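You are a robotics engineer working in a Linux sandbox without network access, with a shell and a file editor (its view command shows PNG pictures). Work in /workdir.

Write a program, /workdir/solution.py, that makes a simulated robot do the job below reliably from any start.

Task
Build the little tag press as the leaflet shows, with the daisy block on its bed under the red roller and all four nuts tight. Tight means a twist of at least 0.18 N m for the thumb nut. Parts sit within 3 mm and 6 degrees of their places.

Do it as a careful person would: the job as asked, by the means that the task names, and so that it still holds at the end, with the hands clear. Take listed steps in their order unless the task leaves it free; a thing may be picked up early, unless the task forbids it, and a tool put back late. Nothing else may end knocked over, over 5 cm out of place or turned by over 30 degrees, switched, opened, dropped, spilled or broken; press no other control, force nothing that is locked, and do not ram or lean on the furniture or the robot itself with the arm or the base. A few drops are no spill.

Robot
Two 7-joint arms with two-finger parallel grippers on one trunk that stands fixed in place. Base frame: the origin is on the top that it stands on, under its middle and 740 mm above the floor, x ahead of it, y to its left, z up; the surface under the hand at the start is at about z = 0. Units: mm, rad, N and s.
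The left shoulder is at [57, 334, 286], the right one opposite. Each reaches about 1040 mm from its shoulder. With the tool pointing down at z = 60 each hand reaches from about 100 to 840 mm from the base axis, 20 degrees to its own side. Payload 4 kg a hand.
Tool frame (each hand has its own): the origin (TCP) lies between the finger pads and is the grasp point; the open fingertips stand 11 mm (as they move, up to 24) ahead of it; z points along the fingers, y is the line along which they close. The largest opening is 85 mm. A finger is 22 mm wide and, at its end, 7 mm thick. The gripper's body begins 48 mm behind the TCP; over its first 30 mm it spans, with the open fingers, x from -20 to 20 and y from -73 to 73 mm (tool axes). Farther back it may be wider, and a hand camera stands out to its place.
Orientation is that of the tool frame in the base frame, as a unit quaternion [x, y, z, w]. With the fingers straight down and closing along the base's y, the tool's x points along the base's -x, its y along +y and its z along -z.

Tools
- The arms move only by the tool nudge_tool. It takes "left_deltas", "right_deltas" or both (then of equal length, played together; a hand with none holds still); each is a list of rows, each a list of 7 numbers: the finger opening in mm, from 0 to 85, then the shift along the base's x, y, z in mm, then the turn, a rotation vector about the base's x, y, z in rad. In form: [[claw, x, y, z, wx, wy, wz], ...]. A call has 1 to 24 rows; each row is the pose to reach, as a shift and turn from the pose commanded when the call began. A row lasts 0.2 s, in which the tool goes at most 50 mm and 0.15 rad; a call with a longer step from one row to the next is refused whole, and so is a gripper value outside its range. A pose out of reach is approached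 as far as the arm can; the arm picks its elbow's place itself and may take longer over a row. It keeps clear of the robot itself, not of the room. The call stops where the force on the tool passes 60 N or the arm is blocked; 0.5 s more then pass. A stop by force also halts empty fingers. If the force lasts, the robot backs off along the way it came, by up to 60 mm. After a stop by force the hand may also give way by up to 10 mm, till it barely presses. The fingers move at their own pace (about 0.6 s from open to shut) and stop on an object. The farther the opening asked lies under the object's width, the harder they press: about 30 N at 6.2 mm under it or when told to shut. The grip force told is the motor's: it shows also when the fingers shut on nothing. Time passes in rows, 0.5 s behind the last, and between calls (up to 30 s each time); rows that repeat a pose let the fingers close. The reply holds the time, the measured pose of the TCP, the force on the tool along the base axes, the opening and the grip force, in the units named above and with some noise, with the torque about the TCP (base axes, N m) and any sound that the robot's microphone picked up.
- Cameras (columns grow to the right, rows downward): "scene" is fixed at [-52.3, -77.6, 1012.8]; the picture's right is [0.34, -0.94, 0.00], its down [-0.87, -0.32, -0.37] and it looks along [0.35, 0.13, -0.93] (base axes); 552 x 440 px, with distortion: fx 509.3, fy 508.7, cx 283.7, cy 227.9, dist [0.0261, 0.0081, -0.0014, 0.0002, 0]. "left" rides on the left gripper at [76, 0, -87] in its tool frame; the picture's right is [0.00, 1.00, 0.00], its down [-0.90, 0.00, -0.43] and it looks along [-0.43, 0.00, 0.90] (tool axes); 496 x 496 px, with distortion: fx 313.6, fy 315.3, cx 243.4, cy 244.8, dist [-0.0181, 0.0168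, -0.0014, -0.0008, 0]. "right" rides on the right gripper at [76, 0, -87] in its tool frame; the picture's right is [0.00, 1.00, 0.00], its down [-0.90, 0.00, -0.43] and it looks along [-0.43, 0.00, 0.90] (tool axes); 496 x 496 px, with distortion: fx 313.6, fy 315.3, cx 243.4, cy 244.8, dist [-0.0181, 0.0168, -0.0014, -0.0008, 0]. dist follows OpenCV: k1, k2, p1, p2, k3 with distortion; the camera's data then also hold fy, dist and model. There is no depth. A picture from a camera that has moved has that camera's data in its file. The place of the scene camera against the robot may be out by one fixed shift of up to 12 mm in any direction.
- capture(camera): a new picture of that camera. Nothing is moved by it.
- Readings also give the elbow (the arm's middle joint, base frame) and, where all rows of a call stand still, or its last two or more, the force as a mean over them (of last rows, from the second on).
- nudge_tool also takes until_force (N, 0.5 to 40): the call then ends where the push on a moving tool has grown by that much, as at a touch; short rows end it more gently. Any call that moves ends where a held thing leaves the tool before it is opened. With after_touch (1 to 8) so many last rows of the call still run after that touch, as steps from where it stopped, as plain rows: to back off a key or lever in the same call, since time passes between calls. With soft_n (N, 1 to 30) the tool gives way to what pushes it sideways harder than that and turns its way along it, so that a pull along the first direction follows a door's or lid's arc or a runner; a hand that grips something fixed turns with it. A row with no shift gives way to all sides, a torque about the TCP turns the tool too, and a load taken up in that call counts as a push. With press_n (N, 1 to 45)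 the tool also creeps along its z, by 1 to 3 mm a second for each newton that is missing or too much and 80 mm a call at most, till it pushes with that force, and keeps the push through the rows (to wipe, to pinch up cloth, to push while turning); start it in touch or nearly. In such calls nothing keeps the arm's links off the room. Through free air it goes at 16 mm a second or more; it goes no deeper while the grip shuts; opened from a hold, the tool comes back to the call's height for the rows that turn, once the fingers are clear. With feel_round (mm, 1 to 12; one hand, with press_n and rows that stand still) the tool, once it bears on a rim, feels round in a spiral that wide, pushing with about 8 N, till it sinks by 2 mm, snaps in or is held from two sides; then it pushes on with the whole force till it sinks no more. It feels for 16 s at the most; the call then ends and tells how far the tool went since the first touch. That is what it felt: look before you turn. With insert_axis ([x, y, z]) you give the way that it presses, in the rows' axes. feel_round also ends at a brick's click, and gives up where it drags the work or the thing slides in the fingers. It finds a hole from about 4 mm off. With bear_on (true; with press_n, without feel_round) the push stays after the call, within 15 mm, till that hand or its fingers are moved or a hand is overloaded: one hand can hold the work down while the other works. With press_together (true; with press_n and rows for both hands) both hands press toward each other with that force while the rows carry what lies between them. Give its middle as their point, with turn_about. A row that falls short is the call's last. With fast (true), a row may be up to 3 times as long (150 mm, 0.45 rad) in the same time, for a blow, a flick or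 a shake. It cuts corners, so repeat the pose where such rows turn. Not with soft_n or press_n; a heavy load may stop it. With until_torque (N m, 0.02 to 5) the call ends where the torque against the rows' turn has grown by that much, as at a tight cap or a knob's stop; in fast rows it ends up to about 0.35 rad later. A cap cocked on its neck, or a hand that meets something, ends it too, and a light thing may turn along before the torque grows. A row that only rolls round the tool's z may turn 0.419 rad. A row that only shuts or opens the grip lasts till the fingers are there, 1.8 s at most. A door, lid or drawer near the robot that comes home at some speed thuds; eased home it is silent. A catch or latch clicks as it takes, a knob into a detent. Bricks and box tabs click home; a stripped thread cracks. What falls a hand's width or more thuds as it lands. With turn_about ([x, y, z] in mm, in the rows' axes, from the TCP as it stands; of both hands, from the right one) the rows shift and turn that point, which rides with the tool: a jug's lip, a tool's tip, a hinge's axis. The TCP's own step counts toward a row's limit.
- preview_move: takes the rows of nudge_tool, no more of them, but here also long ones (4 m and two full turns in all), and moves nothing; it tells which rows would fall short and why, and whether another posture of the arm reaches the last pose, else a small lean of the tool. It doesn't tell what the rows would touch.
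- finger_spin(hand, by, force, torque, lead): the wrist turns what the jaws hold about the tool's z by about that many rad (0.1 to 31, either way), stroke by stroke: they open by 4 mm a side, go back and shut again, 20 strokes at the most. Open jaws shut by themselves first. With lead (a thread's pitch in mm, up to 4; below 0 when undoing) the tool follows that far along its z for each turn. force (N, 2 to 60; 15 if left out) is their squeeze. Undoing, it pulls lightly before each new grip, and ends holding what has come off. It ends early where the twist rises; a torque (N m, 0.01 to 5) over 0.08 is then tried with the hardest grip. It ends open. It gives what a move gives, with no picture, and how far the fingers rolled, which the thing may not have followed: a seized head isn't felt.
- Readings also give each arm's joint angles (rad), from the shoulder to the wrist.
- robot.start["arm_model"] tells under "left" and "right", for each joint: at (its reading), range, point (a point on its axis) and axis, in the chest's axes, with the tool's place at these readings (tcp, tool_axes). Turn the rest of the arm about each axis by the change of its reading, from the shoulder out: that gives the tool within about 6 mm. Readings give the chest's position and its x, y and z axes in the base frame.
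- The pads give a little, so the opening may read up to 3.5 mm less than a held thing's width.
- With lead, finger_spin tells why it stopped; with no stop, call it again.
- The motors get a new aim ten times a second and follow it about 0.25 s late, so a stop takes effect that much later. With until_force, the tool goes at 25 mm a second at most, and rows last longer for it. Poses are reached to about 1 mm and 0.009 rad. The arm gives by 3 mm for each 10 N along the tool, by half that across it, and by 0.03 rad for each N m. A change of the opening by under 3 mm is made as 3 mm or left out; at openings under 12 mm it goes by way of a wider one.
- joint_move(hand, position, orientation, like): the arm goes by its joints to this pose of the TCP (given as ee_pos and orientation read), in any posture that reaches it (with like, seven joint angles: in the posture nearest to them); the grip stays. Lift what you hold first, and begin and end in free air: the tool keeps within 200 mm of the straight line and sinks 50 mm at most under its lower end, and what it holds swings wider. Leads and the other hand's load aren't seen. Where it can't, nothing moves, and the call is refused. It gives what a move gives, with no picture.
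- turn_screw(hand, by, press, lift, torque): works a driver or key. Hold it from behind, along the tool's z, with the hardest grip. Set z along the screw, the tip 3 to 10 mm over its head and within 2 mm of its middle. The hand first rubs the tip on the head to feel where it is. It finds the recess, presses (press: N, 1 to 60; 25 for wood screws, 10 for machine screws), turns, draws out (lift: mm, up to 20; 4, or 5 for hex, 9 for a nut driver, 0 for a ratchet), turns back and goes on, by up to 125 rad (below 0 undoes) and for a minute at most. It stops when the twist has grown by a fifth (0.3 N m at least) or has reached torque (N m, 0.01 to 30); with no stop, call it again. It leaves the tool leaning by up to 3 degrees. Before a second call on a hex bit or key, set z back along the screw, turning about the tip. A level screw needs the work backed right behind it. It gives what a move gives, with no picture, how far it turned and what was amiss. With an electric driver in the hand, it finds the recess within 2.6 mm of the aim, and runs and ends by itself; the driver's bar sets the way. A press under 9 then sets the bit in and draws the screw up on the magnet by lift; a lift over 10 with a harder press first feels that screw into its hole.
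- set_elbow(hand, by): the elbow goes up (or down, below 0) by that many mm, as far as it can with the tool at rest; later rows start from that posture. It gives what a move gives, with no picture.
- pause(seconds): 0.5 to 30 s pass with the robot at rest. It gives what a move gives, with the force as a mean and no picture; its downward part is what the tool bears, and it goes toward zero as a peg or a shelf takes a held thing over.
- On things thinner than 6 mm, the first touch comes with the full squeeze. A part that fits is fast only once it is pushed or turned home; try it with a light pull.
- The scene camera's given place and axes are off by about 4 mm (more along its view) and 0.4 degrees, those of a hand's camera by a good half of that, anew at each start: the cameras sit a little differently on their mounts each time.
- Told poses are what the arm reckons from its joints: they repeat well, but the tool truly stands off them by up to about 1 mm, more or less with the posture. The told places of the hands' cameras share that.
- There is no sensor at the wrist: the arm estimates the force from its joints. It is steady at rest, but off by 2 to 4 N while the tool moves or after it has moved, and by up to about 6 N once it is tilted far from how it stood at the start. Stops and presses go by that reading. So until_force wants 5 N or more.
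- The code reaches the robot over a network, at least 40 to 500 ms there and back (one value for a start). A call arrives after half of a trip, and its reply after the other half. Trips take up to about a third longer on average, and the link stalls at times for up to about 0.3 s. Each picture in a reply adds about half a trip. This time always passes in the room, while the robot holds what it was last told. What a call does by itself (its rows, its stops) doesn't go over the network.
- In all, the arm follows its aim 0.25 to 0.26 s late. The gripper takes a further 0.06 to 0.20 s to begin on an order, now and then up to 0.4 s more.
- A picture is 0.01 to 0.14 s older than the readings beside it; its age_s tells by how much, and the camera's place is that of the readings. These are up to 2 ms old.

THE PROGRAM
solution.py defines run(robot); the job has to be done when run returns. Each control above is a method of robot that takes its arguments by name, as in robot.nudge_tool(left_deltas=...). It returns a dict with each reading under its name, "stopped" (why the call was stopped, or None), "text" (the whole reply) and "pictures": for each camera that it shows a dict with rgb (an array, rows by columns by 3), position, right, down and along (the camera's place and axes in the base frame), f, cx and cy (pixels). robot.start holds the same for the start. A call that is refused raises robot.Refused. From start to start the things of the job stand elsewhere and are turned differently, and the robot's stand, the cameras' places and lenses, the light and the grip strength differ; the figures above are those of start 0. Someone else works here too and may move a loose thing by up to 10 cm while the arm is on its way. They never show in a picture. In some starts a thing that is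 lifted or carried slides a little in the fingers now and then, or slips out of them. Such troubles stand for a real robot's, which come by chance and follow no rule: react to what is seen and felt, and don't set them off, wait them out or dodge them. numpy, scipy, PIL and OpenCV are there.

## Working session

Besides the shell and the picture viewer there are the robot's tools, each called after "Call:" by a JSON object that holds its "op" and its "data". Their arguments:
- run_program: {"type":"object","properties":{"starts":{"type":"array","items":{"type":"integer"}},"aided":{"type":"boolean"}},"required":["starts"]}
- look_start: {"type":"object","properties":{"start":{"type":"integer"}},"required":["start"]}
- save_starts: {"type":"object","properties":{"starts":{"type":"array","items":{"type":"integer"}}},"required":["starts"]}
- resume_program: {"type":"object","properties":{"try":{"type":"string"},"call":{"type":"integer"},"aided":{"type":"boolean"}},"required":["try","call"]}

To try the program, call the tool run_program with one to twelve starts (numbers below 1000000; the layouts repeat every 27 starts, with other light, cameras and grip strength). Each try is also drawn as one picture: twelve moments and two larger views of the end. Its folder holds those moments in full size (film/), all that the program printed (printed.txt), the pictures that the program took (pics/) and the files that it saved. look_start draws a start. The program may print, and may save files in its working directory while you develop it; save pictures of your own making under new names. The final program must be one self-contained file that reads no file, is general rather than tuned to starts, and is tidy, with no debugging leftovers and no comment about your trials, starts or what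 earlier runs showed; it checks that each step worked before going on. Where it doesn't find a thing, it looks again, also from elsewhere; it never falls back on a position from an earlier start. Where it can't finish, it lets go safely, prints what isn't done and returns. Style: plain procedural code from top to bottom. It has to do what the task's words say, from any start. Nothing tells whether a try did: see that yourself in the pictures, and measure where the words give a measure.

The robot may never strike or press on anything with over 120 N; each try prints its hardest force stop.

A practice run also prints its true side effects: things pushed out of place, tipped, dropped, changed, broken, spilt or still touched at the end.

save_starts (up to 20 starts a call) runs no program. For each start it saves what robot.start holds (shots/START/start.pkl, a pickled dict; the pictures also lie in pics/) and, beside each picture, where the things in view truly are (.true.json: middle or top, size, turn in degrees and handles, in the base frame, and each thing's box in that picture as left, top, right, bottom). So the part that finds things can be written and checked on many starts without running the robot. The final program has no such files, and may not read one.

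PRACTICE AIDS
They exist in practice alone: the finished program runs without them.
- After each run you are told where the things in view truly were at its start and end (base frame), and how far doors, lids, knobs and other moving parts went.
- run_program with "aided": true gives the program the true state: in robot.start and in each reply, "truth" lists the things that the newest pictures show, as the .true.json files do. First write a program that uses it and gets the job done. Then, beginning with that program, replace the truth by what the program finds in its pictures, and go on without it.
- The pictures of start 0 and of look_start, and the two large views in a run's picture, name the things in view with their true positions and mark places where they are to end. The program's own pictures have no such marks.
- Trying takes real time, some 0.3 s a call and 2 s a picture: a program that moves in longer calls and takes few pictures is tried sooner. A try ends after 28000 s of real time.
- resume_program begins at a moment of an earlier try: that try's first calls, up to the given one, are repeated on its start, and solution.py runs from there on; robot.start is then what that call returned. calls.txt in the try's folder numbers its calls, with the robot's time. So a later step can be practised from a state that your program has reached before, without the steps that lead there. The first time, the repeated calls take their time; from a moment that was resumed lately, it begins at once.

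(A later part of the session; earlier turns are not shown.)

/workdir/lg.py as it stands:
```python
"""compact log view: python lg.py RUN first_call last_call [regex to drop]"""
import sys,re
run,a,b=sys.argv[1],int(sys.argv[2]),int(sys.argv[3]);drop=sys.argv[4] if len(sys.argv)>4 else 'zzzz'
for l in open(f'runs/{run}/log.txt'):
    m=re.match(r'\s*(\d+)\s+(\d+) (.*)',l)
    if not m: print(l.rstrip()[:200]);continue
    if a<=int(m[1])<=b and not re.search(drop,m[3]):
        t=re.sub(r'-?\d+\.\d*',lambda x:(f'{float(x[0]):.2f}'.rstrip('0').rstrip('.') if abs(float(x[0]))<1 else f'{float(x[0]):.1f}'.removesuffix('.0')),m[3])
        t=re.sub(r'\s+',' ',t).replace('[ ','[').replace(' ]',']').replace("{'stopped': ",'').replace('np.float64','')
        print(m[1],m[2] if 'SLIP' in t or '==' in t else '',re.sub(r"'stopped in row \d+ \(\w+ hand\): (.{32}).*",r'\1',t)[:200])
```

Call:
{"op": "run_program", "data": {"starts": [2,5,7,8,10,11,13,14,16,17,21,26], "aided": true}}

```text
start 2: the program ran to its end; ended at 1877 s after 622 calls; force stops 0; side effects: none; picture: runs/017_start2/film.png
truly, at the start (base frame, mm): tag press base middle [256.0, 528.0, 69.0], turned 168.0 degrees; side frame middle [805.0, 97.0, 50.0], turned 14.0 degrees; bearing block middle [740.0, 446.0, 25.0], turned 73.0 degrees; pressure block middle [591.0, 469.0, 9.0], turned -70.0 degrees; bridge bar middle [532.0, 459.0, 5.0], turned 96.0 degrees; side frame middle [332.0, 213.0, 50.0], turned -139.0 degrees; bearing block middle [475.0, 248.0, 25.0], turned -109.0 degrees; bridge bar middle [104.0, 237.0, 5.0], turned -158.0 degrees; steel roller middle [731.0, 269.0, 21.0], turned 155.0 degrees; rubber roller middle [793.0, 240.0, 22.0], turned 155.0 degrees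; press bed middle [210.0, 354.0, 7.0], turned 165.0 degrees; daisy relief block middle [23.0, 244.0, 9.0], turned -93.0 degrees; thumb nut middle [558.0, 313.0, 8.0], turned 87.0 degrees; thumb nut middle [535.0, 245.0, 8.0], turned -23.0 degrees; thumb nut middle [216.0, 122.0, 8.0], turned -106.0 degrees; thumb nut middle [410.0, 363.0, 8.0], turned 0.0 degrees
truly, at the end (base frame, mm): tag press base middle [256.0, 528.0, 69.0], turned 168.0 degrees; side frame middle [247.0, 479.0, 67.0], turned -12.0 degrees; bearing block middle [247.0, 480.0, 72.0], turned 168.0 degrees; pressure block middle [268.0, 577.0, 107.0], turned 169.0 degrees; bridge bar middle [266.0, 578.0, 122.0], turned -12.0 degrees; side frame middle [267.0, 577.0, 67.0], turned 168.0 degrees; bearing block middle [268.0, 577.0, 72.0], turned -12.0 degrees; pressure block middle [247.0, 479.0, 107.0], turned -12.0 degrees; bridge bar middle [246.0, 479.0, 122.0], turned -11.0 degrees; rubber roller middle [257.0, 529.0, 96.0], turned 168.0 degrees; press bed middle [256.0, 528.0, 59.0], turned 168.0 degrees; daisy relief block middle [256.0, 528.0, 71.0], turned 168.0 degrees; thumb nut middle [219.0, 485.0, 134.0], turned -90.0 degrees; thumb nut middle [293.0, 571.0, 134.0], turned 73.0 degrees; thumb nut middle [272.0, 474.0, 134.0], turned -44.0 degrees; thumb nut middle [240.0, 583.0, 134.0], turned -27.0 degrees
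The press is built.

start 5: the program ran to its end; ended at 1753 s after 573 calls; force stops 0; side effects: none; picture: runs/017_start5/film.png
truly, at the start (base frame, mm): tag press base middle [264.0, 83.0, 69.0], turned 88.0 degrees; side frame middle [111.0, 142.0, 50.0], turned 157.0 degrees; bearing block middle [443.0, 237.0, 25.0], turned 113.0 degrees; pressure block middle [212.0, 230.0, 9.0], turned -170.0 degrees; bridge bar middle [453.0, 30.0, 5.0], turned -103.0 degrees; side frame middle [225.0, -383.0, 50.0], turned 135.0 degrees; bearing block middle [138.0, 50.0, 25.0], turned -91.0 degrees; pressure block middle [370.0, 249.0, 9.0], turned -103.0 degrees; bridge bar middle [112.0, -164.0, 5.0], turned -28.0 degrees; steel roller middle [363.0, 360.0, 21.0], turned -67.0 degrees; rubber roller middle [336.0, 422.0, 22.0], turned -67.0 degrees; press bed middle [380.0, -298.0, 7.0], turned -171.0 degrees; daisy relief block middle [367.0, -68.0, 9.0], turned -169.0 degrees; thumb nut middle [466.0, -185.0, 8.0], turned -172.0 degrees; thumb nut middle [249.0, -176.0, 8.0], turned -29.0 degrees; thumb nut middle [120.0, -65.0, 8.0], turned 63.0 degrees
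truly, at the end (base frame, mm): tag press base middle [264.0, 83.0, 69.0], turned 88.0 degrees; side frame middle [313.0, 81.0, 67.0], turned 88.0 degrees; bearing block middle [313.0, 81.0, 72.0], turned 88.0 degrees; pressure block middle [213.0, 85.0, 107.0], turned -93.0 degrees; bridge bar middle [214.0, 85.0, 122.0], turned 87.0 degrees; side frame middle [213.0, 85.0, 67.0], turned 88.0 degrees; bearing block middle [213.0, 85.0, 72.0], turned -92.0 degrees; pressure block middle [313.0, 80.0, 107.0], turned -92.0 degrees; bridge bar middle [314.0, 80.0, 122.0], turned 87.0 degrees; steel roller middle [264.0, 83.0, 37.0], turned -93.0 degrees; rubber roller middle [263.0, 83.0, 96.0], turned -93.0 degrees; press bed middle [264.0, 83.0, 59.0], turned -92.0 degrees; daisy relief block middle [264.0, 83.0, 71.0], turned -92.0 degrees; thumb nut middle [215.0, 112.0, 134.0], turned -96.0 degrees; thumb nut middle [315.0, 107.0, 134.0], turned 44.0 degrees; thumb nut middle [212.0, 58.0, 134.0], turned 77.0 degrees
The press is built.

start 7: the program ran to its end; ended at 1817 s after 598 calls; force stops 0; side effects: none; picture: runs/017_start7/film.png
truly, at the start (base frame, mm): tag press base middle [309.0, 67.0, 69.0], turned 1.0 degrees; side frame middle [504.0, 351.0, 50.0], turned -150.0 degrees; bearing block middle [188.0, 279.0, 25.0], turned -47.0 degrees; pressure block middle [321.0, 181.0, 9.0], turned -92.0 degrees; bridge bar middle [388.0, 171.0, 5.0], turned -6.0 degrees; side frame middle [196.0, -329.0, 50.0], turned -38.0 degrees; bearing block middle [501.0, -216.0, 25.0], turned -162.0 degrees; pressure block middle [514.0, -368.0, 9.0], turned -180.0 degrees; bridge bar middle [120.0, -105.0, 5.0], turned -2.0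 degrees; steel roller middle [309.0, 390.0, 21.0], turned -71.0 degrees; rubber roller middle [286.0, 454.0, 22.0], turned -71.0 degrees; press bed middle [404.0, -335.0, 7.0], turned -90.0 degrees; daisy relief block middle [200.0, -454.0, 9.0], turned -65.0 degrees; thumb nut middle [163.0, -169.0, 8.0], turned -98.0 degrees; thumb nut middle [214.0, -42.0, 8.0], turned -11.0 degrees; thumb nut middle [196.0, -94.0, 8.0], turned 171.0 degrees
truly, at the end (base frame, mm): tag press base middle [309.0, 67.0, 69.0], turned 1.0 degrees; side frame middle [310.0, 18.0, 67.0], turned 1.0 degrees; bearing block middle [310.0, 17.0, 72.0], turned -179.0 degrees; pressure block middle [309.0, 118.0, 107.0], turned -179.0 degrees; bridge bar middle [309.0, 117.0, 122.0], turned -179.0 degrees; side frame middle [309.0, 118.0, 67.0], turned -179.0 degrees; pressure block middle [310.0, 18.0, 107.0], turned -179.0 degrees; bridge bar middle [309.0, 17.0, 122.0], turned 0.0 degrees; steel roller middle [310.0, 68.0, 37.0], turned -179.0 degrees; rubber roller middle [309.0, 68.0, 96.0], turned -179.0 degrees; press bed middle [308.0, 68.0, 59.0], turned -179.0 degrees; daisy relief block middle [308.0, 68.0, 71.0], turned -178.0 degrees; thumb nut middle [283.0, 17.0, 134.0], turned 132.0 degrees; thumb nut middle [337.0, 17.0, 134.0], turned -36.0 degrees; thumb nut middle [335.0, 117.0, 134.0], turned 29.0 degrees; thumb nut middle [281.0, 117.0, 134.0], turned -22.0 degrees
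The press is built.

start 8: the program ran to its end; ended at 1756 s after 531 calls; force stops 0; side effects: none; picture: runs/017_start8/film.png
truly, at the start (base frame, mm): tag press base middle [295.0, 84.0, 69.0], turned -4.0 degrees; side frame middle [399.0, 304.0, 50.0], turned -140.0 degrees; bearing block middle [124.0, 222.0, 25.0], turned -172.0 degrees; pressure block middle [348.0, 226.0, 9.0], turned -110.0 degrees; bridge bar middle [173.0, 329.0, 5.0], turned -168.0 degrees; side frame middle [393.0, -44.0, 50.0], turned -31.0 degrees; bearing block middle [213.0, -151.0, 25.0], turned 70.0 degrees; pressure block middle [331.0, -252.0, 9.0], turned 4.0 degrees; bridge bar middle [212.0, -80.0, 5.0], turned 24.0 degrees; steel roller middle [289.0, 419.0, 21.0], turned -68.0 degrees; rubber roller middle [263.0, 482.0, 22.0], turned -68.0 degrees; press bed middle [423.0, -261.0, 7.0], turned -75.0 degrees; daisy relief block middle [196.0, -327.0, 9.0], turned -14.0 degrees; thumb nut middle [302.0, -140.0, 8.0], turned -160.0 degrees; thumb nut middle [297.0, -38.0, 8.0], turned 120.0 degrees; thumb nut middle [570.0, -143.0, 8.0], turned 89.0 degrees
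truly, at the end (base frame, mm): tag press base middle [295.0, 84.0, 69.0], turned -4.0 degrees; side frame middle [300.0, 135.0, 67.0], turned -5.0 degrees; bearing block middle [299.0, 135.0, 72.0], turned 175.0 degrees; pressure block middle [300.0, 135.0, 107.0], turned 176.0 degrees; bridge bar middle [299.0, 134.0, 122.0], turned 175.0 degrees; side frame middle [291.0, 35.0, 67.0], turned 176.0 degrees; bearing block middle [291.0, 35.0, 72.0], turned 176.0 degrees; pressure block middle [292.0, 35.0, 107.0], turned -5.0 degrees; bridge bar middle [291.0, 34.0, 122.0], turned -5.0 degrees; steel roller middle [295.0, 85.0, 37.0], turned 175.0 degrees; rubber roller middle [295.0, 84.0, 96.0], turned 176.0 degrees; press bed middle [296.0, 84.0, 59.0], turned 176.0 degrees; daisy relief block middle [296.0, 85.0, 71.0], turned 175.0 degrees; thumb nut middle [326.0, 132.0, 134.0], turned 88.0 degrees; thumb nut middle [318.0, 32.0, 134.0], turned 94.0 degrees; thumb nut middle [272.0, 136.0, 134.0], turned 149.0 degrees
The press is built.

start 10: the program ran to its end; ended at 1745 s after 584 calls; force stops 0; side effects: none; picture: runs/017_start10/film.png
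truly, at the start (base frame, mm): tag press base middle [313.0, 88.0, 69.0], turned -95.0 degrees; side frame middle [444.0, 501.0, 50.0], turned -127.0 degrees; bearing block middle [279.0, 345.0, 25.0], turned 171.0 degrees; pressure block middle [433.0, -33.0, 9.0], turned -177.0 degrees; bridge bar middle [338.0, 249.0, 5.0], turned 41.0 degrees; side frame middle [314.0, -130.0, 50.0], turned 67.0 degrees; bearing block middle [126.0, 139.0, 25.0], turned -161.0 degrees; bridge bar middle [210.0, -145.0, 5.0], turned 89.0 degrees; steel roller middle [296.0, 429.0, 21.0], turned -68.0 degrees; rubber roller middle [270.0, 492.0, 22.0], turned -68.0 degrees; press bed middle [235.0, -343.0, 7.0], turned -3.0 degrees; daisy relief block middle [317.0, -427.0, 9.0], turned -45.0 degrees; thumb nut middle [407.0, -240.0, 8.0], turned -169.0 degrees; thumb nut middle [424.0, -108.0, 8.0], turned 140.0 degrees; thumb nut middle [108.0, -69.0, 8.0], turned 67.0 degrees; thumb nut middle [180.0, -19.0, 8.0], turned 41.0 degrees
truly, at the end (base frame, mm): tag press base middle [313.0, 88.0, 69.0], turned -95.0 degrees; side frame middle [363.0, 83.0, 67.0], turned 85.0 degrees; bearing block middle [263.0, 92.0, 72.0], turned -95.0 degrees; pressure block middle [363.0, 83.0, 107.0], turned 85.0 degrees; bridge bar middle [263.0, 91.0, 122.0], turned 85.0 degrees; side frame middle [263.0, 92.0, 67.0], turned -95.0 degrees; bearing block middle [363.0, 83.0, 72.0], turned -95.0 degrees; pressure block middle [263.0, 92.0, 107.0], turned 85.0 degrees; bridge bar middle [363.0, 83.0, 122.0], turned 84.0 degrees; rubber roller middle [315.0, 87.0, 96.0], turned -95.0 degrees; press bed middle [314.0, 87.0, 59.0], turned 85.0 degrees; daisy relief block middle [314.0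, 88.0, 71.0], turned 85.0 degrees; thumb nut middle [361.0, 57.0, 134.0], turned -95.0 degrees; thumb nut middle [266.0, 119.0, 134.0], turned -154.0 degrees; thumb nut middle [261.0, 65.0, 134.0], turned 105.0 degrees; thumb nut middle [365.0, 110.0, 134.0], turned 108.0 degrees
The press is built.

start 11: the program ran to its end; ended at 1607 s after 520 calls; force stops 0; side effects: none; picture: runs/017_start11/film.png
truly, at the start (base frame, mm): tag press base middle [282.0, -12.0, 69.0], turned -91.0 degrees; side frame middle [366.0, 230.0, 50.0], turned -1.0 degrees; bearing block middle [421.0, -56.0, 25.0], turned -165.0 degrees; pressure block middle [369.0, 124.0, 9.0], turned 7.0 degrees; bridge bar middle [249.0, 215.0, 5.0], turned 11.0 degrees; bearing block middle [479.0, -305.0, 25.0], turned -158.0 degrees; bridge bar middle [151.0, -110.0, 5.0], turned -57.0 degrees; steel roller middle [374.0, 314.0, 21.0], turned -80.0 degrees; rubber roller middle [361.0, 381.0, 22.0], turned -80.0 degrees; press bed middle [396.0, -250.0, 7.0], turned -91.0 degrees; daisy relief block middle [451.0, -424.0, 9.0], turned -116.0 degrees; thumb nut middle [420.0, 55.0, 8.0], turned -99.0 degrees; thumb nut middle [600.0, -219.0, 8.0], turned 69.0 degrees; thumb nut middle [328.0, -270.0, 8.0], turned 150.0 degrees; thumb nut middle [85.0, -88.0, 8.0], turned 9.0 degrees; leaflet middle [562.0, 54.0, 133.0], turned -88.0 degrees
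truly, at the end (base frame, mm): tag press base middle [282.0, -12.0, 69.0], turned -91.0 degrees; side frame middle [332.0, -13.0, 67.0], turned 89.0 degrees; pressure block middle [233.0, -11.0, 107.0], turned -91.0 degrees; bridge bar middle [232.0, -12.0, 122.0], turned 89.0 degrees; side frame middle [232.0, -11.0, 67.0], turned -91.0 degrees; bearing block middle [233.0, -11.0, 72.0], turned -91.0 degrees; pressure block middle [333.0, -14.0, 107.0], turned -91.0 degrees; bridge bar middle [333.0, -13.0, 122.0], turned -92.0 degrees; steel roller middle [283.0, -13.0, 37.0], turned -91.0 degrees; rubber roller middle [284.0, -13.0, 96.0], turned -91.0 degrees; press bed middle [282.0, -13.0, 59.0], turned 89.0 degrees; daisy relief block middle [282.0, -13.0, 71.0], turned -91.0 degrees; thumb nut middle [233.0, 16.0, 134.0], turned 123.0 degrees; thumb nut middle [331.0, -40.0, 134.0], turned -133.0 degrees; thumb nut middle [333.0, 14.0, 134.0], turned 85.0 degrees; tea tin middle [277.0, -730.0, 32.0], turned -90.0 degrees
truly, parts that move: embossing roller carrier plate slides from 0 (shut) to 250 (open) mm: 0 at the start, 0 to 0 on the way, 0 at the end
The press is built.

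start 13: the program ran to its end; ended at 1751 s after 548 calls; force stops 0; side effects: none; picture: runs/017_start13/film.png
truly, at the start (base frame, mm): tag press base middle [295.0, 55.0, 69.0], turned -90.0 degrees; side frame middle [60.0, 162.0, 50.0], turned 132.0 degrees; bearing block middle [163.0, 50.0, 25.0], turned 68.0 degrees; pressure block middle [552.0, 325.0, 9.0], turned 155.0 degrees; bridge bar middle [416.0, 145.0, 5.0], turned -136.0 degrees; side frame middle [466.0, -377.0, 50.0], turned -150.0 degrees; bearing block middle [415.0, 218.0, 25.0], turned 2.0 degrees; pressure block middle [263.0, 221.0, 9.0], turned -42.0 degrees; bridge bar middle [288.0, -329.0, 5.0], turned -175.0 degrees; steel roller middle [346.0, 366.0, 21.0], turned -106.0 degrees; rubber roller middle [364.0, 432.0, 22.0], turned -106.0 degrees; press bed middle [330.0, -99.0, 7.0], turned -172.0 degrees; daisy relief block middle [416.0, -245.0, 9.0], turned -153.0 degrees; thumb nut middle [326.0, -261.0, 8.0], turned 107.0 degrees; thumb nut middle [93.0, -66.0, 8.0], turned 114.0 degrees; thumb nut middle [276.0, -197.0, 8.0], turned 9.0 degrees
truly, at the end (base frame, mm): tag press base middle [295.0, 55.0, 69.0], turned -90.0 degrees; side frame middle [346.0, 56.0, 67.0], turned 90.0 degrees; pressure block middle [246.0, 56.0, 107.0], turned -90.0 degrees; bridge bar middle [346.0, 56.0, 122.0], turned 90.0 degrees; side frame middle [245.0, 56.0, 67.0], turned -90.0 degrees; pressure block middle [346.0, 56.0, 107.0], turned -90.0 degrees; bridge bar middle [246.0, 56.0, 122.0], turned 90.0 degrees; rubber roller middle [297.0, 55.0, 96.0], turned -90.0 degrees; press bed middle [295.0, 57.0, 59.0], turned 90.0 degrees; daisy relief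 block middle [296.0, 57.0, 71.0], turned 90.0 degrees; thumb nut middle [245.0, 82.0, 134.0], turned -27.0 degrees; thumb nut middle [245.0, 28.0, 134.0], turned -172.0 degrees; thumb nut middle [345.0, 28.0, 134.0], turned 84.0 degrees; thumb nut middle [345.0, 82.0, 134.0], turned 162.0 degrees; tea tin middle [277.0, -680.0, 32.0], turned -90.0 degrees; candle tin middle [277.0, -765.0, 21.0], turned -90.0 degrees
The press is built.

start 14: the program ran to its end; ended at 1640 s after 530 calls; force stops 0; side effects: none; picture: runs/017_start14/film.png
truly, at the start (base frame, mm): tag press base middle [188.0, -46.0, 69.0], turned -161.0 degrees; side frame middle [417.0, 469.0, 50.0], turned -19.0 degrees; bearing block middle [354.0, -101.0, 25.0], turned 134.0 degrees; pressure block middle [418.0, 187.0, 9.0], turned -177.0 degrees; bridge bar middle [323.0, 176.0, 5.0], turned 53.0 degrees; side frame middle [294.0, -222.0, 50.0], turned 5.0 degrees; bearing block middle [335.0, -40.0, 25.0], turned 100.0 degrees; pressure block middle [412.0, -382.0, 9.0], turned -145.0 degrees; bridge bar middle [185.0, -222.0, 5.0], turned -20.0 degrees; steel roller middle [323.0, 295.0, 21.0], turned -89.0 degrees; rubber roller middle [321.0, 363.0, 22.0], turned -89.0 degrees; press bed middle [319.0, -501.0, 7.0], turned 10.0 degrees; daisy relief block middle [405.0, -231.0, 9.0], turned 151.0 degrees; thumb nut middle [383.0, -32.0, 8.0], turned 160.0 degrees; thumb nut middle [309.0, -332.0, 8.0], turned 77.0 degrees; thumb nut middle [568.0, -329.0, 8.0], turned 64.0 degrees
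truly, at the end (base frame, mm): tag press base middle [188.0, -46.0, 69.0], turned -161.0 degrees; side frame middle [172.0, 1.0, 67.0], turned -161.0 degrees; bearing block middle [204.0, -93.0, 72.0], turned 19.0 degrees; pressure block middle [205.0, -94.0, 107.0], turned 19.0 degrees; bridge bar middle [173.0, 2.0, 122.0], turned -161.0 degrees; side frame middle [205.0, -93.0, 67.0], turned 19.0 degrees; bearing block middle [172.0, 1.0, 72.0], turned 19.0 degrees; pressure block middle [172.0, 2.0, 107.0], turned 19.0 degrees; bridge bar middle [204.0, -93.0, 122.0], turned -161.0 degrees; steel roller middle [189.0, -46.0, 37.0], turned 19.0 degrees; rubber roller middle [188.0, -45.0, 96.0], turned -161.0 degrees; press bed middle [187.0, -46.0, 59.0], turned 19.0 degrees; daisy relief block middle [187.0, -47.0, 71.0], turned 19.0 degrees; thumb nut middle [198.0, 10.0, 134.0], turned 140.0 degrees; thumb nut middle [147.0, -7.0, 134.0], turned 50.0 degrees; thumb nut middle [179.0, -102.0, 134.0], turned 12.0 degrees
The press is built.

start 16: the program ran to its end; ended at 689 s after 222 calls; force stops 0; side effects: none; picture: runs/017_start16/film.png
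truly, at the start (base frame, mm): tag press base middle [299.0, 87.0, 69.0], turned -161.0 degrees; side frame middle [424.0, 398.0, 50.0], turned -2.0 degrees; bearing block middle [391.0, 273.0, 25.0], turned 170.0 degrees; pressure block middle [343.0, 237.0, 9.0], turned 105.0 degrees; bridge bar middle [521.0, 361.0, 5.0], turned -170.0 degrees; side frame middle [591.0, -221.0, 50.0], turned -160.0 degrees; bearing block middle [507.0, -347.0, 25.0], turned -1.0 degrees; pressure block middle [336.0, -407.0, 9.0], turned 172.0 degrees; bridge bar middle [179.0, -390.0, 5.0], turned 141.0 degrees; steel roller middle [277.0, 350.0, 21.0], turned -89.0 degrees; rubber roller middle [276.0, 418.0, 22.0], turned -89.0 degrees; press bed middle [311.0, -271.0, 7.0], turned 59.0 degrees; daisy relief block middle [449.0, -211.0, 9.0], turned 168.0 degrees; thumb nut middle [106.0, -210.0, 8.0], turned -33.0 degrees; thumb nut middle [354.0, -462.0, 8.0], turned -87.0 degrees; thumb nut middle [365.0, -45.0, 8.0], turned -96.0 degrees
truly, at the end (base frame, mm): tag press base middle [299.0, 87.0, 69.0], turned -161.0 degrees; side frame middle [315.0, 40.0, 67.0], turned 19.0 degrees; bearing block middle [391.0, 273.0, 25.0], turned 170.0 degrees; pressure block middle [343.0, 237.0, 9.0], turned 105.0 degrees; bridge bar middle [521.0, 361.0, 5.0], turned -170.0 degrees; side frame middle [283.0, 134.0, 67.0], turned 19.0 degrees; bearing block middle [507.0, -347.0, 25.0], turned -1.0 degrees; pressure block middle [336.0, -407.0, 9.0], turned 172.0 degrees; bridge bar middle [179.0, -390.0, 5.0], turned 141.0 degrees; steel roller middle [299.0, 88.0, 37.0], turned 19.0 degrees; rubber roller middle [276.0, 418.0, 22.0], turned -89.0 degrees; press bed middle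 [296.0, 87.0, 59.0], turned 19.0 degrees; daisy relief block middle [449.0, -211.0, 9.0], turned 168.0 degrees; thumb nut middle [106.0, -210.0, 8.0], turned -33.0 degrees; thumb nut middle [354.0, -462.0, 8.0], turned -87.0 degrees; thumb nut middle [365.0, -45.0, 8.0], turned -96.0 degrees
Stopped: a press bed can't be found. Not done: press bed, daisy block, bearing block, bearing block, rubber roller, pressure block, pressure block, bridge bar, bridge bar, thumb nut, thumb nut, thumb nut, thumb nut

start 17: the program ran to its end; ended at 1657 s after 517 calls; force stops 0; side effects: none; picture: runs/017_start17/film.png
truly, at the start (base frame, mm): tag press base middle [222.0, -18.0, 69.0], turned 9.0 degrees; side frame middle [111.0, 235.0, 50.0], turned 162.0 degrees; bearing block middle [375.0, -45.0, 25.0], turned 63.0 degrees; pressure block middle [528.0, 314.0, 9.0], turned -90.0 degrees; bridge bar middle [341.0, 108.0, 5.0], turned 166.0 degrees; side frame middle [360.0, -195.0, 50.0], turned -113.0 degrees; bearing block middle [480.0, -323.0, 25.0], turned 30.0 degrees; pressure block middle [201.0, -438.0, 9.0], turned 96.0 degrees; bridge bar middle [436.0, -29.0, 5.0], turned -82.0 degrees; steel roller middle [365.0, 277.0, 21.0], turned -90.0 degrees; rubber roller middle [365.0, 345.0, 22.0], turned -90.0 degrees; press bed middle [347.0, -331.0, 7.0], turned -92.0 degrees; daisy relief block middle [288.0, -156.0, 9.0], turned 172.0 degrees; thumb nut middle [145.0, -155.0, 8.0], turned -127.0 degrees; thumb nut middle [397.0, -112.0, 8.0], turned -43.0 degrees; thumb nut middle [272.0, -276.0, 8.0], turned 55.0 degrees
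truly, at the end (base frame, mm): tag press base middle [222.0, -18.0, 69.0], turned 9.0 degrees; side frame middle [215.0, 32.0, 67.0], turned 8.0 degrees; bearing block middle [231.0, -68.0, 72.0], turned 9.0 degrees; pressure block middle [231.0, -68.0, 107.0], turned -172.0 degrees; bridge bar middle [215.0, 32.0, 122.0], turned 9.0 degrees; side frame middle [231.0, -68.0, 67.0], turned -171.0 degrees; bearing block middle [215.0, 31.0, 72.0], turned 8.0 degrees; pressure block middle [215.0, 31.0, 107.0], turned 8.0 degrees; bridge bar middle [230.0, -68.0, 122.0], turned -171.0 degrees; steel roller middle [223.0, -18.0, 37.0], turned 9.0 degrees; rubber roller middle [223.0, -20.0, 96.0], turned -172.0 degrees; press bed middle [222.0, -18.0, 59.0], turned -171.0 degrees; daisy relief block middle [222.0, -18.0, 71.0], turned -171.0 degrees; thumb nut middle [203.0, -71.0, 134.0], turned -133.0 degrees; thumb nut middle [241.0, 36.0, 134.0], turned -19.0 degrees; thumb nut middle [256.0, -63.0, 134.0], turned 48.0 degrees
The press is built.

start 21: the program ran to its end; ended at 710 s after 357 calls; force stops 0; side effects: none; picture: runs/017_start21/film.png
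truly, at the start (base frame, mm): tag press base middle [263.0, -169.0, 69.0], turned -48.0 degrees; side frame middle [51.0, -97.0, 50.0], turned -163.0 degrees; bearing block middle [302.0, 235.0, 25.0], turned -136.0 degrees; pressure block middle [393.0, -73.0, 9.0], turned 58.0 degrees; bridge bar middle [156.0, -259.0, 5.0], turned -158.0 degrees; side frame middle [615.0, -468.0, 50.0], turned -39.0 degrees; bearing block middle [432.0, -169.0, 25.0], turned -130.0 degrees; pressure block middle [99.0, -136.0, 9.0], turned 50.0 degrees; bridge bar middle [645.0, -189.0, 5.0], turned -165.0 degrees; steel roller middle [145.0, 128.0, 21.0], turned -40.0 degrees; rubber roller middle [94.0, 172.0, 22.0], turned -40.0 degrees; press bed middle [493.0, -327.0, 7.0], turned -26.0 degrees; daisy relief block middle [291.0, -369.0, 9.0], turned 97.0 degrees; thumb nut middle [321.0, -437.0, 8.0], turned 125.0 degrees; thumb nut middle [349.0, -322.0, 8.0], turned -95.0 degrees; thumb nut middle [414.0, -222.0, 8.0], turned 159.0 degrees
truly, at the end (base frame, mm): tag press base middle [263.0, -169.0, 69.0], turned -48.0 degrees; side frame middle [301.0, -136.0, 67.0], turned -48.0 degrees; bearing block middle [226.0, -202.0, 72.0], turned 132.0 degrees; pressure block middle [301.0, -135.0, 107.0], turned -48.0 degrees; bridge bar middle [156.0, -259.0, 5.0], turned -158.0 degrees; side frame middle [226.0, -202.0, 67.0], turned -48.0 degrees; bearing block middle [302.0, -136.0, 72.0], turned 132.0 degrees; pressure block middle [226.0, -202.0, 107.0], turned 132.0 degrees; bridge bar middle [301.0, -136.0, 122.0], turned 131.0 degrees; steel roller middle [264.0, -168.0, 37.0], turned -49.0 degrees; rubber roller middle [265.0, -168.0, 96.0], turned -49.0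 degrees; press bed middle [265.0, -170.0, 59.0], turned -49.0 degrees; daisy relief block middle [265.0, -170.0, 71.0], turned 131.0 degrees; thumb nut middle [321.0, -437.0, 8.0], turned 125.0 degrees; thumb nut middle [349.0, -322.0, 8.0], turned -95.0 degrees; thumb nut middle [356.0, -261.0, 8.0], turned 161.0 degrees
Stopped: no hand can take a bridge bar. Not done: bridge bar, thumb nut, thumb nut, thumb nut, thumb nut

start 26: the program ran to its end; ended at 1705 s after 557 calls; force stops 0; side effects: none; picture: runs/017_start26/film.png
truly, at the start (base frame, mm): tag press base middle [222.0, -13.0, 69.0], turned -2.0 degrees; side frame middle [598.0, 306.0, 50.0], turned 85.0 degrees; bearing block middle [354.0, 482.0, 25.0], turned -96.0 degrees; bridge bar middle [168.0, 265.0, 5.0], turned -37.0 degrees; side frame middle [104.0, -219.0, 50.0], turned 85.0 degrees; bearing block middle [479.0, -370.0, 25.0], turned -140.0 degrees; pressure block middle [399.0, -184.0, 9.0], turned -28.0 degrees; bridge bar middle [257.0, -229.0, 5.0], turned -21.0 degrees; steel roller middle [338.0, 297.0, 21.0], turned -94.0 degrees; rubber roller middle [344.0, 365.0, 22.0], turned -94.0 degrees; press bed middle [409.0, -367.0, 7.0], turned -87.0 degrees; daisy relief block middle [546.0, -247.0, 9.0], turned -145.0 degrees; thumb nut middle [409.0, -117.0, 8.0], turned -161.0 degrees; thumb nut middle [316.0, 106.0, 8.0], turned -7.0 degrees; thumb nut middle [252.0, -144.0, 8.0], turned -35.0 degrees; thumb nut middle [323.0, -417.0, 8.0], turned -56.0 degrees
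truly, at the end (base frame, mm): tag press base middle [222.0, -13.0, 69.0], turned -2.0 degrees; side frame middle [219.0, -63.0, 67.0], turned -2.0 degrees; bearing block middle [224.0, 37.0, 72.0], turned 178.0 degrees; pressure block middle [224.0, 37.0, 107.0], turned 178.0 degrees; bridge bar middle [219.0, -63.0, 122.0], turned -2.0 degrees; side frame middle [224.0, 37.0, 67.0], turned -2.0 degrees; bearing block middle [219.0, -63.0, 72.0], turned 177.0 degrees; pressure block middle [219.0, -63.0, 107.0], turned 177.0 degrees; bridge bar middle [224.0, 37.0, 122.0], turned -2.0 degrees; steel roller middle [222.0, -13.0, 37.0], turned -3.0 degrees; rubber roller middle [221.0, -13.0, 96.0], turned 177.0 degrees; press bed middle [223.0, -13.0, 59.0], turned -2.0 degrees; daisy relief block middle [223.0, -12.0, 71.0], turned -2.0 degrees; thumb nut middle [250.0, 36.0, 134.0], turned -123.0 degrees; thumb nut middle [193.0, -62.0, 134.0], turned -23.0 degrees; thumb nut middle [247.0, -64.0, 134.0], turned -59.0 degrees
The press is built.
```

```bash
cd /workdir; grep -n "step 4" runs/017_start16/log.txt; python lg.py 017_start16 95 230 'found|mount|way|elbow' | cut -c1-230 | tail -70
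```

```text
110: 112    303 ######## step 4 bed cpu 65
95  gauge steel [-0.48 0.12 -0 -0.04 0.12 0.14] 0.52 [0.53 -0.14 -0.98 0.04 0.98 -0.04] 0.7
97  load steel [-0.08 -0.06 0 0.01 -0.04 0.03] 0.67 [-0.16 0.02 0.35 -0 -0.25 0.01] 0.65 
99  load steel [0.02 0.03 0 -0.01 0.09 0.01] 0.74 [0.16 0.01 -0.27 -0 0.35 -0.06] 0.77 
99  press [0.36 0.39 -0.11 0 0 0.01] 0.81 1
101  load steel [-0.04 0.03 -0 -0.01 0.01 -0.03] 0.76 [0.03 -0 -0.1 0 0.1 -0.01] 0.75 
101  press [-0.15 0.14 -0.17 0 -0 0.02] 0.76 1
101  hover [-0.02 -0.25 101.9 -0.07 -0.22 -0.19]
103  load steel [-0.02 0.04 -0 -0.01 -0 -0.09] 0.79 [0.01 -0 -0.04 0 0.02 -0.01] 0.79 
103  press [-0.16 -0.15 -0.17 0 -0 0.02] 0.77 1
103  hover [0.01 -0.42 95.2 -0.08 -0.22 0.37]
107  move ends the force on the tool changed by
107  down [0.69 -0.11 0.11 0.04 0.01 0.3] [3.2 -0.1 -1.6]
112   TRUTH steel (299, 88, 37) 19 [29, 29, 116]
112  press [-0.23 0.07 -0.16 0 -0 -0.03] 0.73 1
112  in seat steel [1.1 -0.09 0.45 0 0.65 0.18] 0.68
112  ######## step 4 bed cpu 65
112 303 == plan bed left 1.8 [310.8 -270.4 -0 -0 0 58.9] [66 0 20.8 180 0 0] False
117  confirm bed [3.8 -0.08 -0.01 0 0 0.04] 0.84 0.73
118  at grip [-0.39 -0.83 0.31 -0.06 0.1 -0.01] [-0.5 -0.1 1.3]
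119  gripped 55.9 25.9
120  gauge bed [-1.5 -0.61 -0 0.2 -0.03 -0.77] 0.42 [-2.2 0.2 1.9 -0.34 -0.57 0.59] 0.88
122  load bed [-0.39 0.11 0 -0.07 0.27 0.16] 0.99 [0.04 -0 -0.23 0.01 0.28 -0.01] 0.99 
124  load bed [-0.1 0.06 -0 0.02 0.19 0.03] 0.96 [0.35 -0.05 -0.78 -0.01 0.61 -0.05] 0.96 
124  press [-0.26 0.34 -0.05 0 0 -0.59] 0.63 1
126  load bed [-0 -0.02 -0 0.03 0 0.02] 0.97 [0.34 0 -0.67 0.01 0.45 -0.01] 0.97 
126  press [-0.01 1.1 -0.02 0 0 -1.2] 0.56 2
126  hover [0.08 -0.55 24 -0.22 -0.12 0.9]
128  load bed [-0.02 0.03 -0 0.03 0.03 0.04] 0.96 [0.39 -0.02 -0.8 -0 0.57 -0.04] 0.96 
128  press [-0.93 -1.2 -0.03 -0 0 1.2] 0.53 1
128  hover [1.2 0.58 17.3 0.18 0.02 -1.1]
131  down [-0.02 -0.84 5.4 -0.21 -0.26 0.37] [-1.6 -1.1 0.4]
136   TRUTH bed (296, 87, 59) 19 [160, 56, 14]
136  press [1.2 -0.21 -0.19 -0 0 0.57] 0.64 1
136  in seat bed [-2.1 0.19 -0.62 -0.01 -0.25 0.19] 0.98
140  hunt bed 300 [] [[326.4, 95.7, 60], [450.4, 83.7, 76]]
150  press [0.14 0.04 -0.88 0 0 0.04] 0.66 1
150  identify bed 34 [(578, 0.99, [296, 87, 50, -0, -0, 19]), (276, 0.99, [296, 87, 60, 177, 30, 0]), (-148, 0.35, [296, 86, 72, 67, 8, 17])]
150 387 == plan bed left 32.8 [295.8 87.1 50.4 -0.08 -0.11 18.9] [66 0 20.8 180 0 0] [330 -160 0 0 0 30]
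154  confirm bed [-0.38 -0.09 0 0 0 0.02] 0.98 0.79
155  at grip [-0.33 -0.67 -0.34 0.15 0.02 0.16] [1.2 -0.7 3.3]
156  bad grip 68
162  hunt bed 300 [] [[327.5, 98.9, 60], [447.5, 82.9, 72]]
168  press [-0.18 0.07 -0.89 0 0 -0.02] 0.68 1
168  identify bed 32 [(-122, 0.3, [307, 86, 65, -111, -22, -13]), (-138, 0.27, [294, 96, 75, 109, 18, 13]), (-148, 0.28, [297, 75, 73, -117, -23, 1])]
177  identify bed 64 [(-86, 0.31, [495, 78, 120, -107, 14, -90]), (-94, 0.27, [497, 79, 113, -95, -0, -91]), (-94, 0.28, [495, 77, 118, -97, 11, -86])]
187  hunt bed 420 [] [[303.5, 86.9, 60], [475.5, 98.9, 96]]
209  hunt bed 0 [] []
221  hunt bed 330 [] [[474.5, 151.8, 64], [334.5, 99.8, 60]]
222  end
```

```bash
cd /workdir && python lg.py 017_start21 0 400 'mount|way|elbow|^press|^load|^hover|^at grip|^gripped|^gauge|^move ends|^down|TRUTH' | cut -c1-200 | head -24;  python lg.py 017_start21 330 400 'mount|elbow' | cut -c1-200
```

```text
23  found frame [(0.68, [53, -96, 16]), (0.68, [613, -470, 141])]
23  found rubber [(0.46, [95, 174, 49])]
23  found steel [(0.57, [148, 129, 50])]
23  found bed [(0.59, [492, -329, 154])]
23  found daisy [(0.47, [288, -371, 97]), (0.21, [122, 155, 49])]
23  found bearing [(0.6, [433, -168, 49]), (0.51, [302, 236, 44])]
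23  found nut [(0.65, [556, -251, -0]), (0.62, [323, -437, -0]), (0.61, [350, -320, 0]), (0.57, [414, -221, -0])]
23  found pressure [(0.54, [101, -135, 50]), (0.49, [394, -72, 59]), (0.16, [-25, -18, 105])]
23  found bar [(0.66, [158, -257, 22]), (0.59, [643, -192, 15]), (0.18, [-16, 325, 152])]
26 113 == plan bar left 49.1 [158 -257.4 -0 -0 -0 22.4] [0 2.2 17.5 122 -122 10.7] [310 -20 0 0 0 -60]
30  confirm bar [-1.9 -1.4 -0 0 0 -0.1] 0.92 0.78
31  bad grip 85.2
38  hunt bar 300 [(0.77, [157, -260, -0, 0, 0, 22])] [[112.7, -299.4, 152], [160.7, -255.4, 20], [152.7, -263.4, 108]]
48  identify bar 66 [(238, (0.95), [156, -259, 9, 176, 35, 1]), (236, 0.95, [156, -259, 0, -0, -0, 22]), (84, 0.67, [155, -255, 3, 57, 11, 21])]
48  ######## step 1 frame cpu 75
48 160 == plan frame left 0 [52.8 -95.5 -0 0 0 16.1] [0 0 89.7 127.3 -127.3 0] False
52  confirm frame [-1.7 -1.8 -0.01 0 -0 0.52] 0.86 0.9
73  in seat frame [0.12 0.96 -0.48 0.19 -0.06 0.35] 0.85
73  ######## step 2 frame cpu 77
73 214 == plan frame right 26.5 [613.2 -470 -0 0 0 140.5] [0 0 89.7 127.3 -127.3 0] [450 -120 0 0 0 150]
78  confirm frame [0.03 -2.8 -0.01 0 -0 0.22] 0.83 0.84
87  set down [-0.1 0.11 0.56 0.19 -0.02 0.13]
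90 249 == plan frame left 1.5 [450 -120 0 0 0 150] [0 0 89.7 127.3 -127.3 0] False
94  confirm frame [-0.41 0.19 -0.01 0 -0 0.26] 0.85 0.84
332   TRUTH pressure (226, -202, 107) 132 [30, 22, 19]
332  press [0.08 0.15 -0.04 -0 -0 0.07] 0.73 1
332  in seat pressure [0.21 -0.03 -0.54 0.67 0.08 0.22] 0.84
332  ######## step 11 bar cpu 122
332 660 == plan bar right 7.2 [642.7 -192.3 -0 -0 0 14.9] [0 0 25.8 180 0 0] False
332  way left 53 430
334  way right 33 430.5
336  confirm bar [3.5 2.7 -0 0 -0 -0.3] 0.87 0.79
337  at grip [0.36 0.12 -0.4 -0.21 -0.14 -0.05] [-0.4 2.8 -1.1]
338  gripped 16 23.3
339  gauge bar [0.24 -0.09 0.01 0.05 0.08 0.06] 0.66 [-0.78 -0.05 1.9 -0 -0.43 -0.04] 0.85
341  load bar [0.04 0.1 0 -0.01 0 0.05] 0.87 [-0.1 -0 0.35 -0.02 -0.28 -0.02] 0.88 
341  way right 22 188.4
343  load bar [-0.11 0 -0 -0.05 -0.04 -0.12] 0.94 [0.21 0.01 -0.63 -0.01 0.43 0.06] 0.9 
343  press [0.1 0.24 -0.04 -0 0 0.04] 0.78 1
345  load bar [-0.02 0.01 -0 0 -0.01 0.04] 0.93 [0.04 -0 -0.12 -0 0.07 0.01] 0.93 
345  press [-0.15 -0.09 -0.09 -0 0 -0.05] 0.78 1
345  hover [0.09 1 37 0.48 -0.41 -0.26]
347  load bar [0 -0.03 -0 0 -0.01 -0.08] 0.89 [-0 0 0.01 0 -0.01 0] 0.89 
347  press [-0.01 0.1 -0.14 -0 -0 0.06] 0.75 1
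347  hover [0.3 -0.32 30.4 0.04 0.02 -0.23]
351  move ends the force on the tool changed by
351  down [0.06 0.16 0.29 0.04 0.02 -0.13] [-1 -0.4 1.6]
356   TRUTH bar (301, -136, 122) 131 [74, 16, 10]
356  press [-0.15 -0.14 0.01 -0 0 -0.05] 0.75 1
356  in seat bar [-0.06 0.28 -0.99 -0.06 -0.42 -0.1] 0.89
356  ######## step 12 bar cpu 126
356  way right 24 430
357  end
```

```bash
cd /workdir && python rv.py 017_start16 117 120 128 136 && grep TRUTH runs/017_start16/log.txt | grep bed
```

```text
   5     22    TRUTH bed (311.0, -271.0, 7.0) 59.0 [160.0, 56.0, 14.0]
 136    354    TRUTH bed (296.0, 87.0, 59.0) 19.0 [160.0, 56.0, 14.0]
```

View /tmp/s.png

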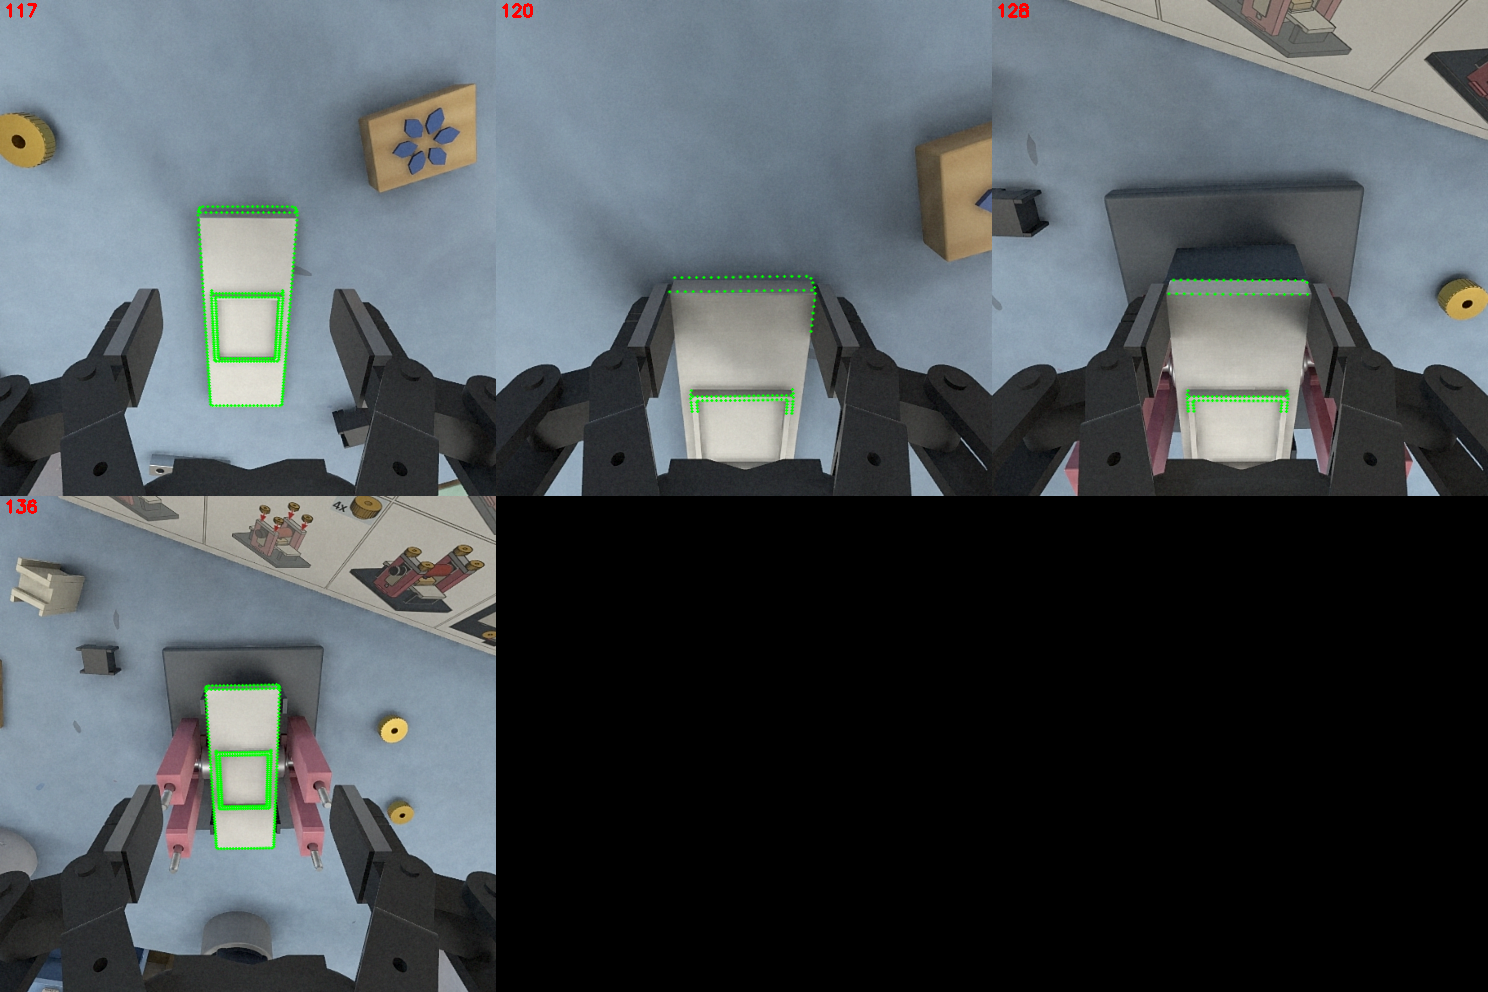

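```bash
cd /workdir && python lg.py 017_start21 26 48 'zzz' | cut -c1-260; for d in runs/016* runs/017*; do echo -n "$d "; grep -E "in seat bed" $d/log.txt | cut -c25-90 | tr '\n' ' '; grep -E "TRUTH (base|bed)" $d/log.txt | awk '{printf "%s %s%s%s  ", $4,$5,$6,$8}'; echo; done
```

```text
26  press [-0.28 1.3 -0.12 -0 -0 0.08] 0.84 1
26 113 == plan bar left 49.1 [158 -257.4 -0 -0 -0 22.4] [0 2.2 17.5 122 -122 10.7] [310 -20 0 0 0 -60]
26  way left 14 184
28  elbow up 65.4 [-91.7 2.9 60] [0.04 0.27 0.12 0.01 -0 -0.15] 1.9
30  confirm bar [-1.9 -1.4 -0 0 0 -0.1] 0.92 0.78
31  move ends None, 'left hand out of reach, approached as far as the arm can': "row 6 (row 6: the arm would meet the robot's body; short by 4 mm and 0 rad)"} [0.22 -0.46 -45.6 0.11 0.28 0.25]
31  at grip [-0.44 0.54 45.6 -0.11 -0.28 -0.25] [0.5 -3.7 0.3]
31  bad grip 85.2
33  way left 5 215.1
35  way left 14 215.1
38  hunt bar 300 [(0.77, [157, -260, -0, 0, 0, 22])] [[112.7, -299.4, 152], [160.7, -255.4, 20], [152.7, -263.4, 108]]
38  way left 5 203.2
40  way left 34 184
43  elbow up 50.4 [-78.2 -8.1 45] [0.22 -0.09 -0.35 0 -0 0] 1.9
48  identify bar 66 [(238, (0.95), [156, -259, 9, 176, 35, 1]), (236, 0.95, [156, -259, 0, -0, -0, 22]), (84, 0.67, [155, -255, 3, 57, 11, 21])]
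48  ######## step 1 frame cpu 75
48 160 == plan frame left 0 [52.8 -95.5 -0 0 0 16.1] [0 0 89.7 127.3 -127.3 0] False
48  way left 23 184
runs/016_start1 [-0.37  0.21 -0.79  0.07  0.24  0.25] 1.0 base (505.0,305.0,180.0  bed (115.0,204.0,176.0  bed (209.0,19.0,30.0  bed (506.0,304.0,0.0  
runs/016_start12 [ 1.19 -0.07 -0.36 -0.13 -0.1   0.07] 0.92 base (285.0,-87.0,-93.0  bed (228.0,-414.0,168.0  bed (285.0,-89.0,-94.0  
runs/016_start23 [ 0.18 -0.4  -0.4   0.31 -0.14 -0.15] 0.98 base (357.0,95.0,90.0  bed (390.0,-150.0,112.0  bed (389.0,-138.0,105.0  bed (358.0,96.0,90.0  
runs/016_start6 [-0.1  -0.43 -0.4   0.17 -0.06  0.43] 1.0 base (234.0,-223.0,-24.0  bed (557.0,-211.0,55.0  bed (235.0,-223.0,156.0  
runs/017_start10 [ 0.32  0.6  -0.53  0.27  0.12 -0.22] 0.91 base (313.0,88.0,-95.0  bed (235.0,-343.0,-3.0  bed (313.0,87.0,85.0  
runs/017_start11 [ 0.75  0.4  -0.95 -0.12 -0.18 -0.18] 1.0 base (282.0,-12.0,-91.0  bed (396.0,-250.0,-91.0  bed (282.0,-13.0,89.0  
runs/017_start13 [-0.77 -0.21 -0.51 -0.05  0.05 -0.17] 0.97 base (295.0,55.0,-90.0  bed (330.0,-99.0,-172.0  bed (295.0,56.0,90.0  
runs/017_start14 [-0.92 -0.52  0.35  0.03  1.28  0.24] 0.87 base (188.0,-46.0,-161.0  bed (319.0,-501.0,10.0  bed (186.0,-47.0,19.0  
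runs/017_start16 [-2.08  0.19 -0.62 -0.01 -0.25  0.19] 0.98 base (299.0,87.0,-161.0  bed (311.0,-271.0,59.0  bed (296.0,87.0,19.0  
runs/017_start17 [-0.25  0.23 -0.59  0.14  0.18  0.18] 0.99 base (222.0,-18.0,9.0  bed (347.0,-331.0,-92.0  bed (222.0,-18.0,-171.0  
runs/017_start2 [ 0.08  0.45 -0.15 -0.13  0.22  0.15] 0.94 base (256.0,528.0,168.0  bed (210.0,354.0,165.0  bed (491.0,180.0,0.0  bed (256.0,528.0,168.0  
runs/017_start21 [-1.5  -0.8  -0.62 -0.02  0.04 -0.32] 0.99 base (263.0,-169.0,-48.0  bed (493.0,-327.0,-26.0  bed (264.0,-169.0,-49.0  
runs/017_start26 [-1.14 -0.49 -0.4   0.26  1.61  0.03] 0.78 base (222.0,-13.0,-2.0  bed (409.0,-367.0,-87.0  bed (225.0,-13.0,-2.0  bed (223.0,-13.0,-2.0  
runs/017_start5 [-0.01 -0.71 -0.74 -0.19  0.15  0.25] 0.99 base (264.0,83.0,88.0  bed (380.0,-298.0,-171.0  bed (264.0,83.0,-92.0  
runs/017_start7 [-1.04 -0.46  0.03  0.26 -0.27  0.32] 0.84 base (309.0,67.0,1.0  bed (404.0,-335.0,-90.0  bed (308.0,67.0,-179.0  
runs/017_start8 [ 0.42 -0.04 -0.9   0.15 -0.02  0.15] 0.99 base (295.0,84.0,-4.0  bed (423.0,-261.0,-75.0  bed (296.0,84.0,176.0  
```

```bash
cd /workdir && python rv.py 017_start21 30 34 36 38; sed -n 28,33p runs/017_start21/calls.txt | cut -c1-300
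```

```text
28 126.4 s set_elbow
29 127.7 s nudge_tool
30 127.8 s capture
31 129.8 s nudge_tool
32 130.6 s nudge_tool
33 132.3 s nudge_toolTraceback (most recent call last):
  File "/workdir/rv.py", line 63, in <module>
    ims.append(overlay(V[c],th,cen,110 if z else 248))
                       ~^^^
KeyError: 34
```

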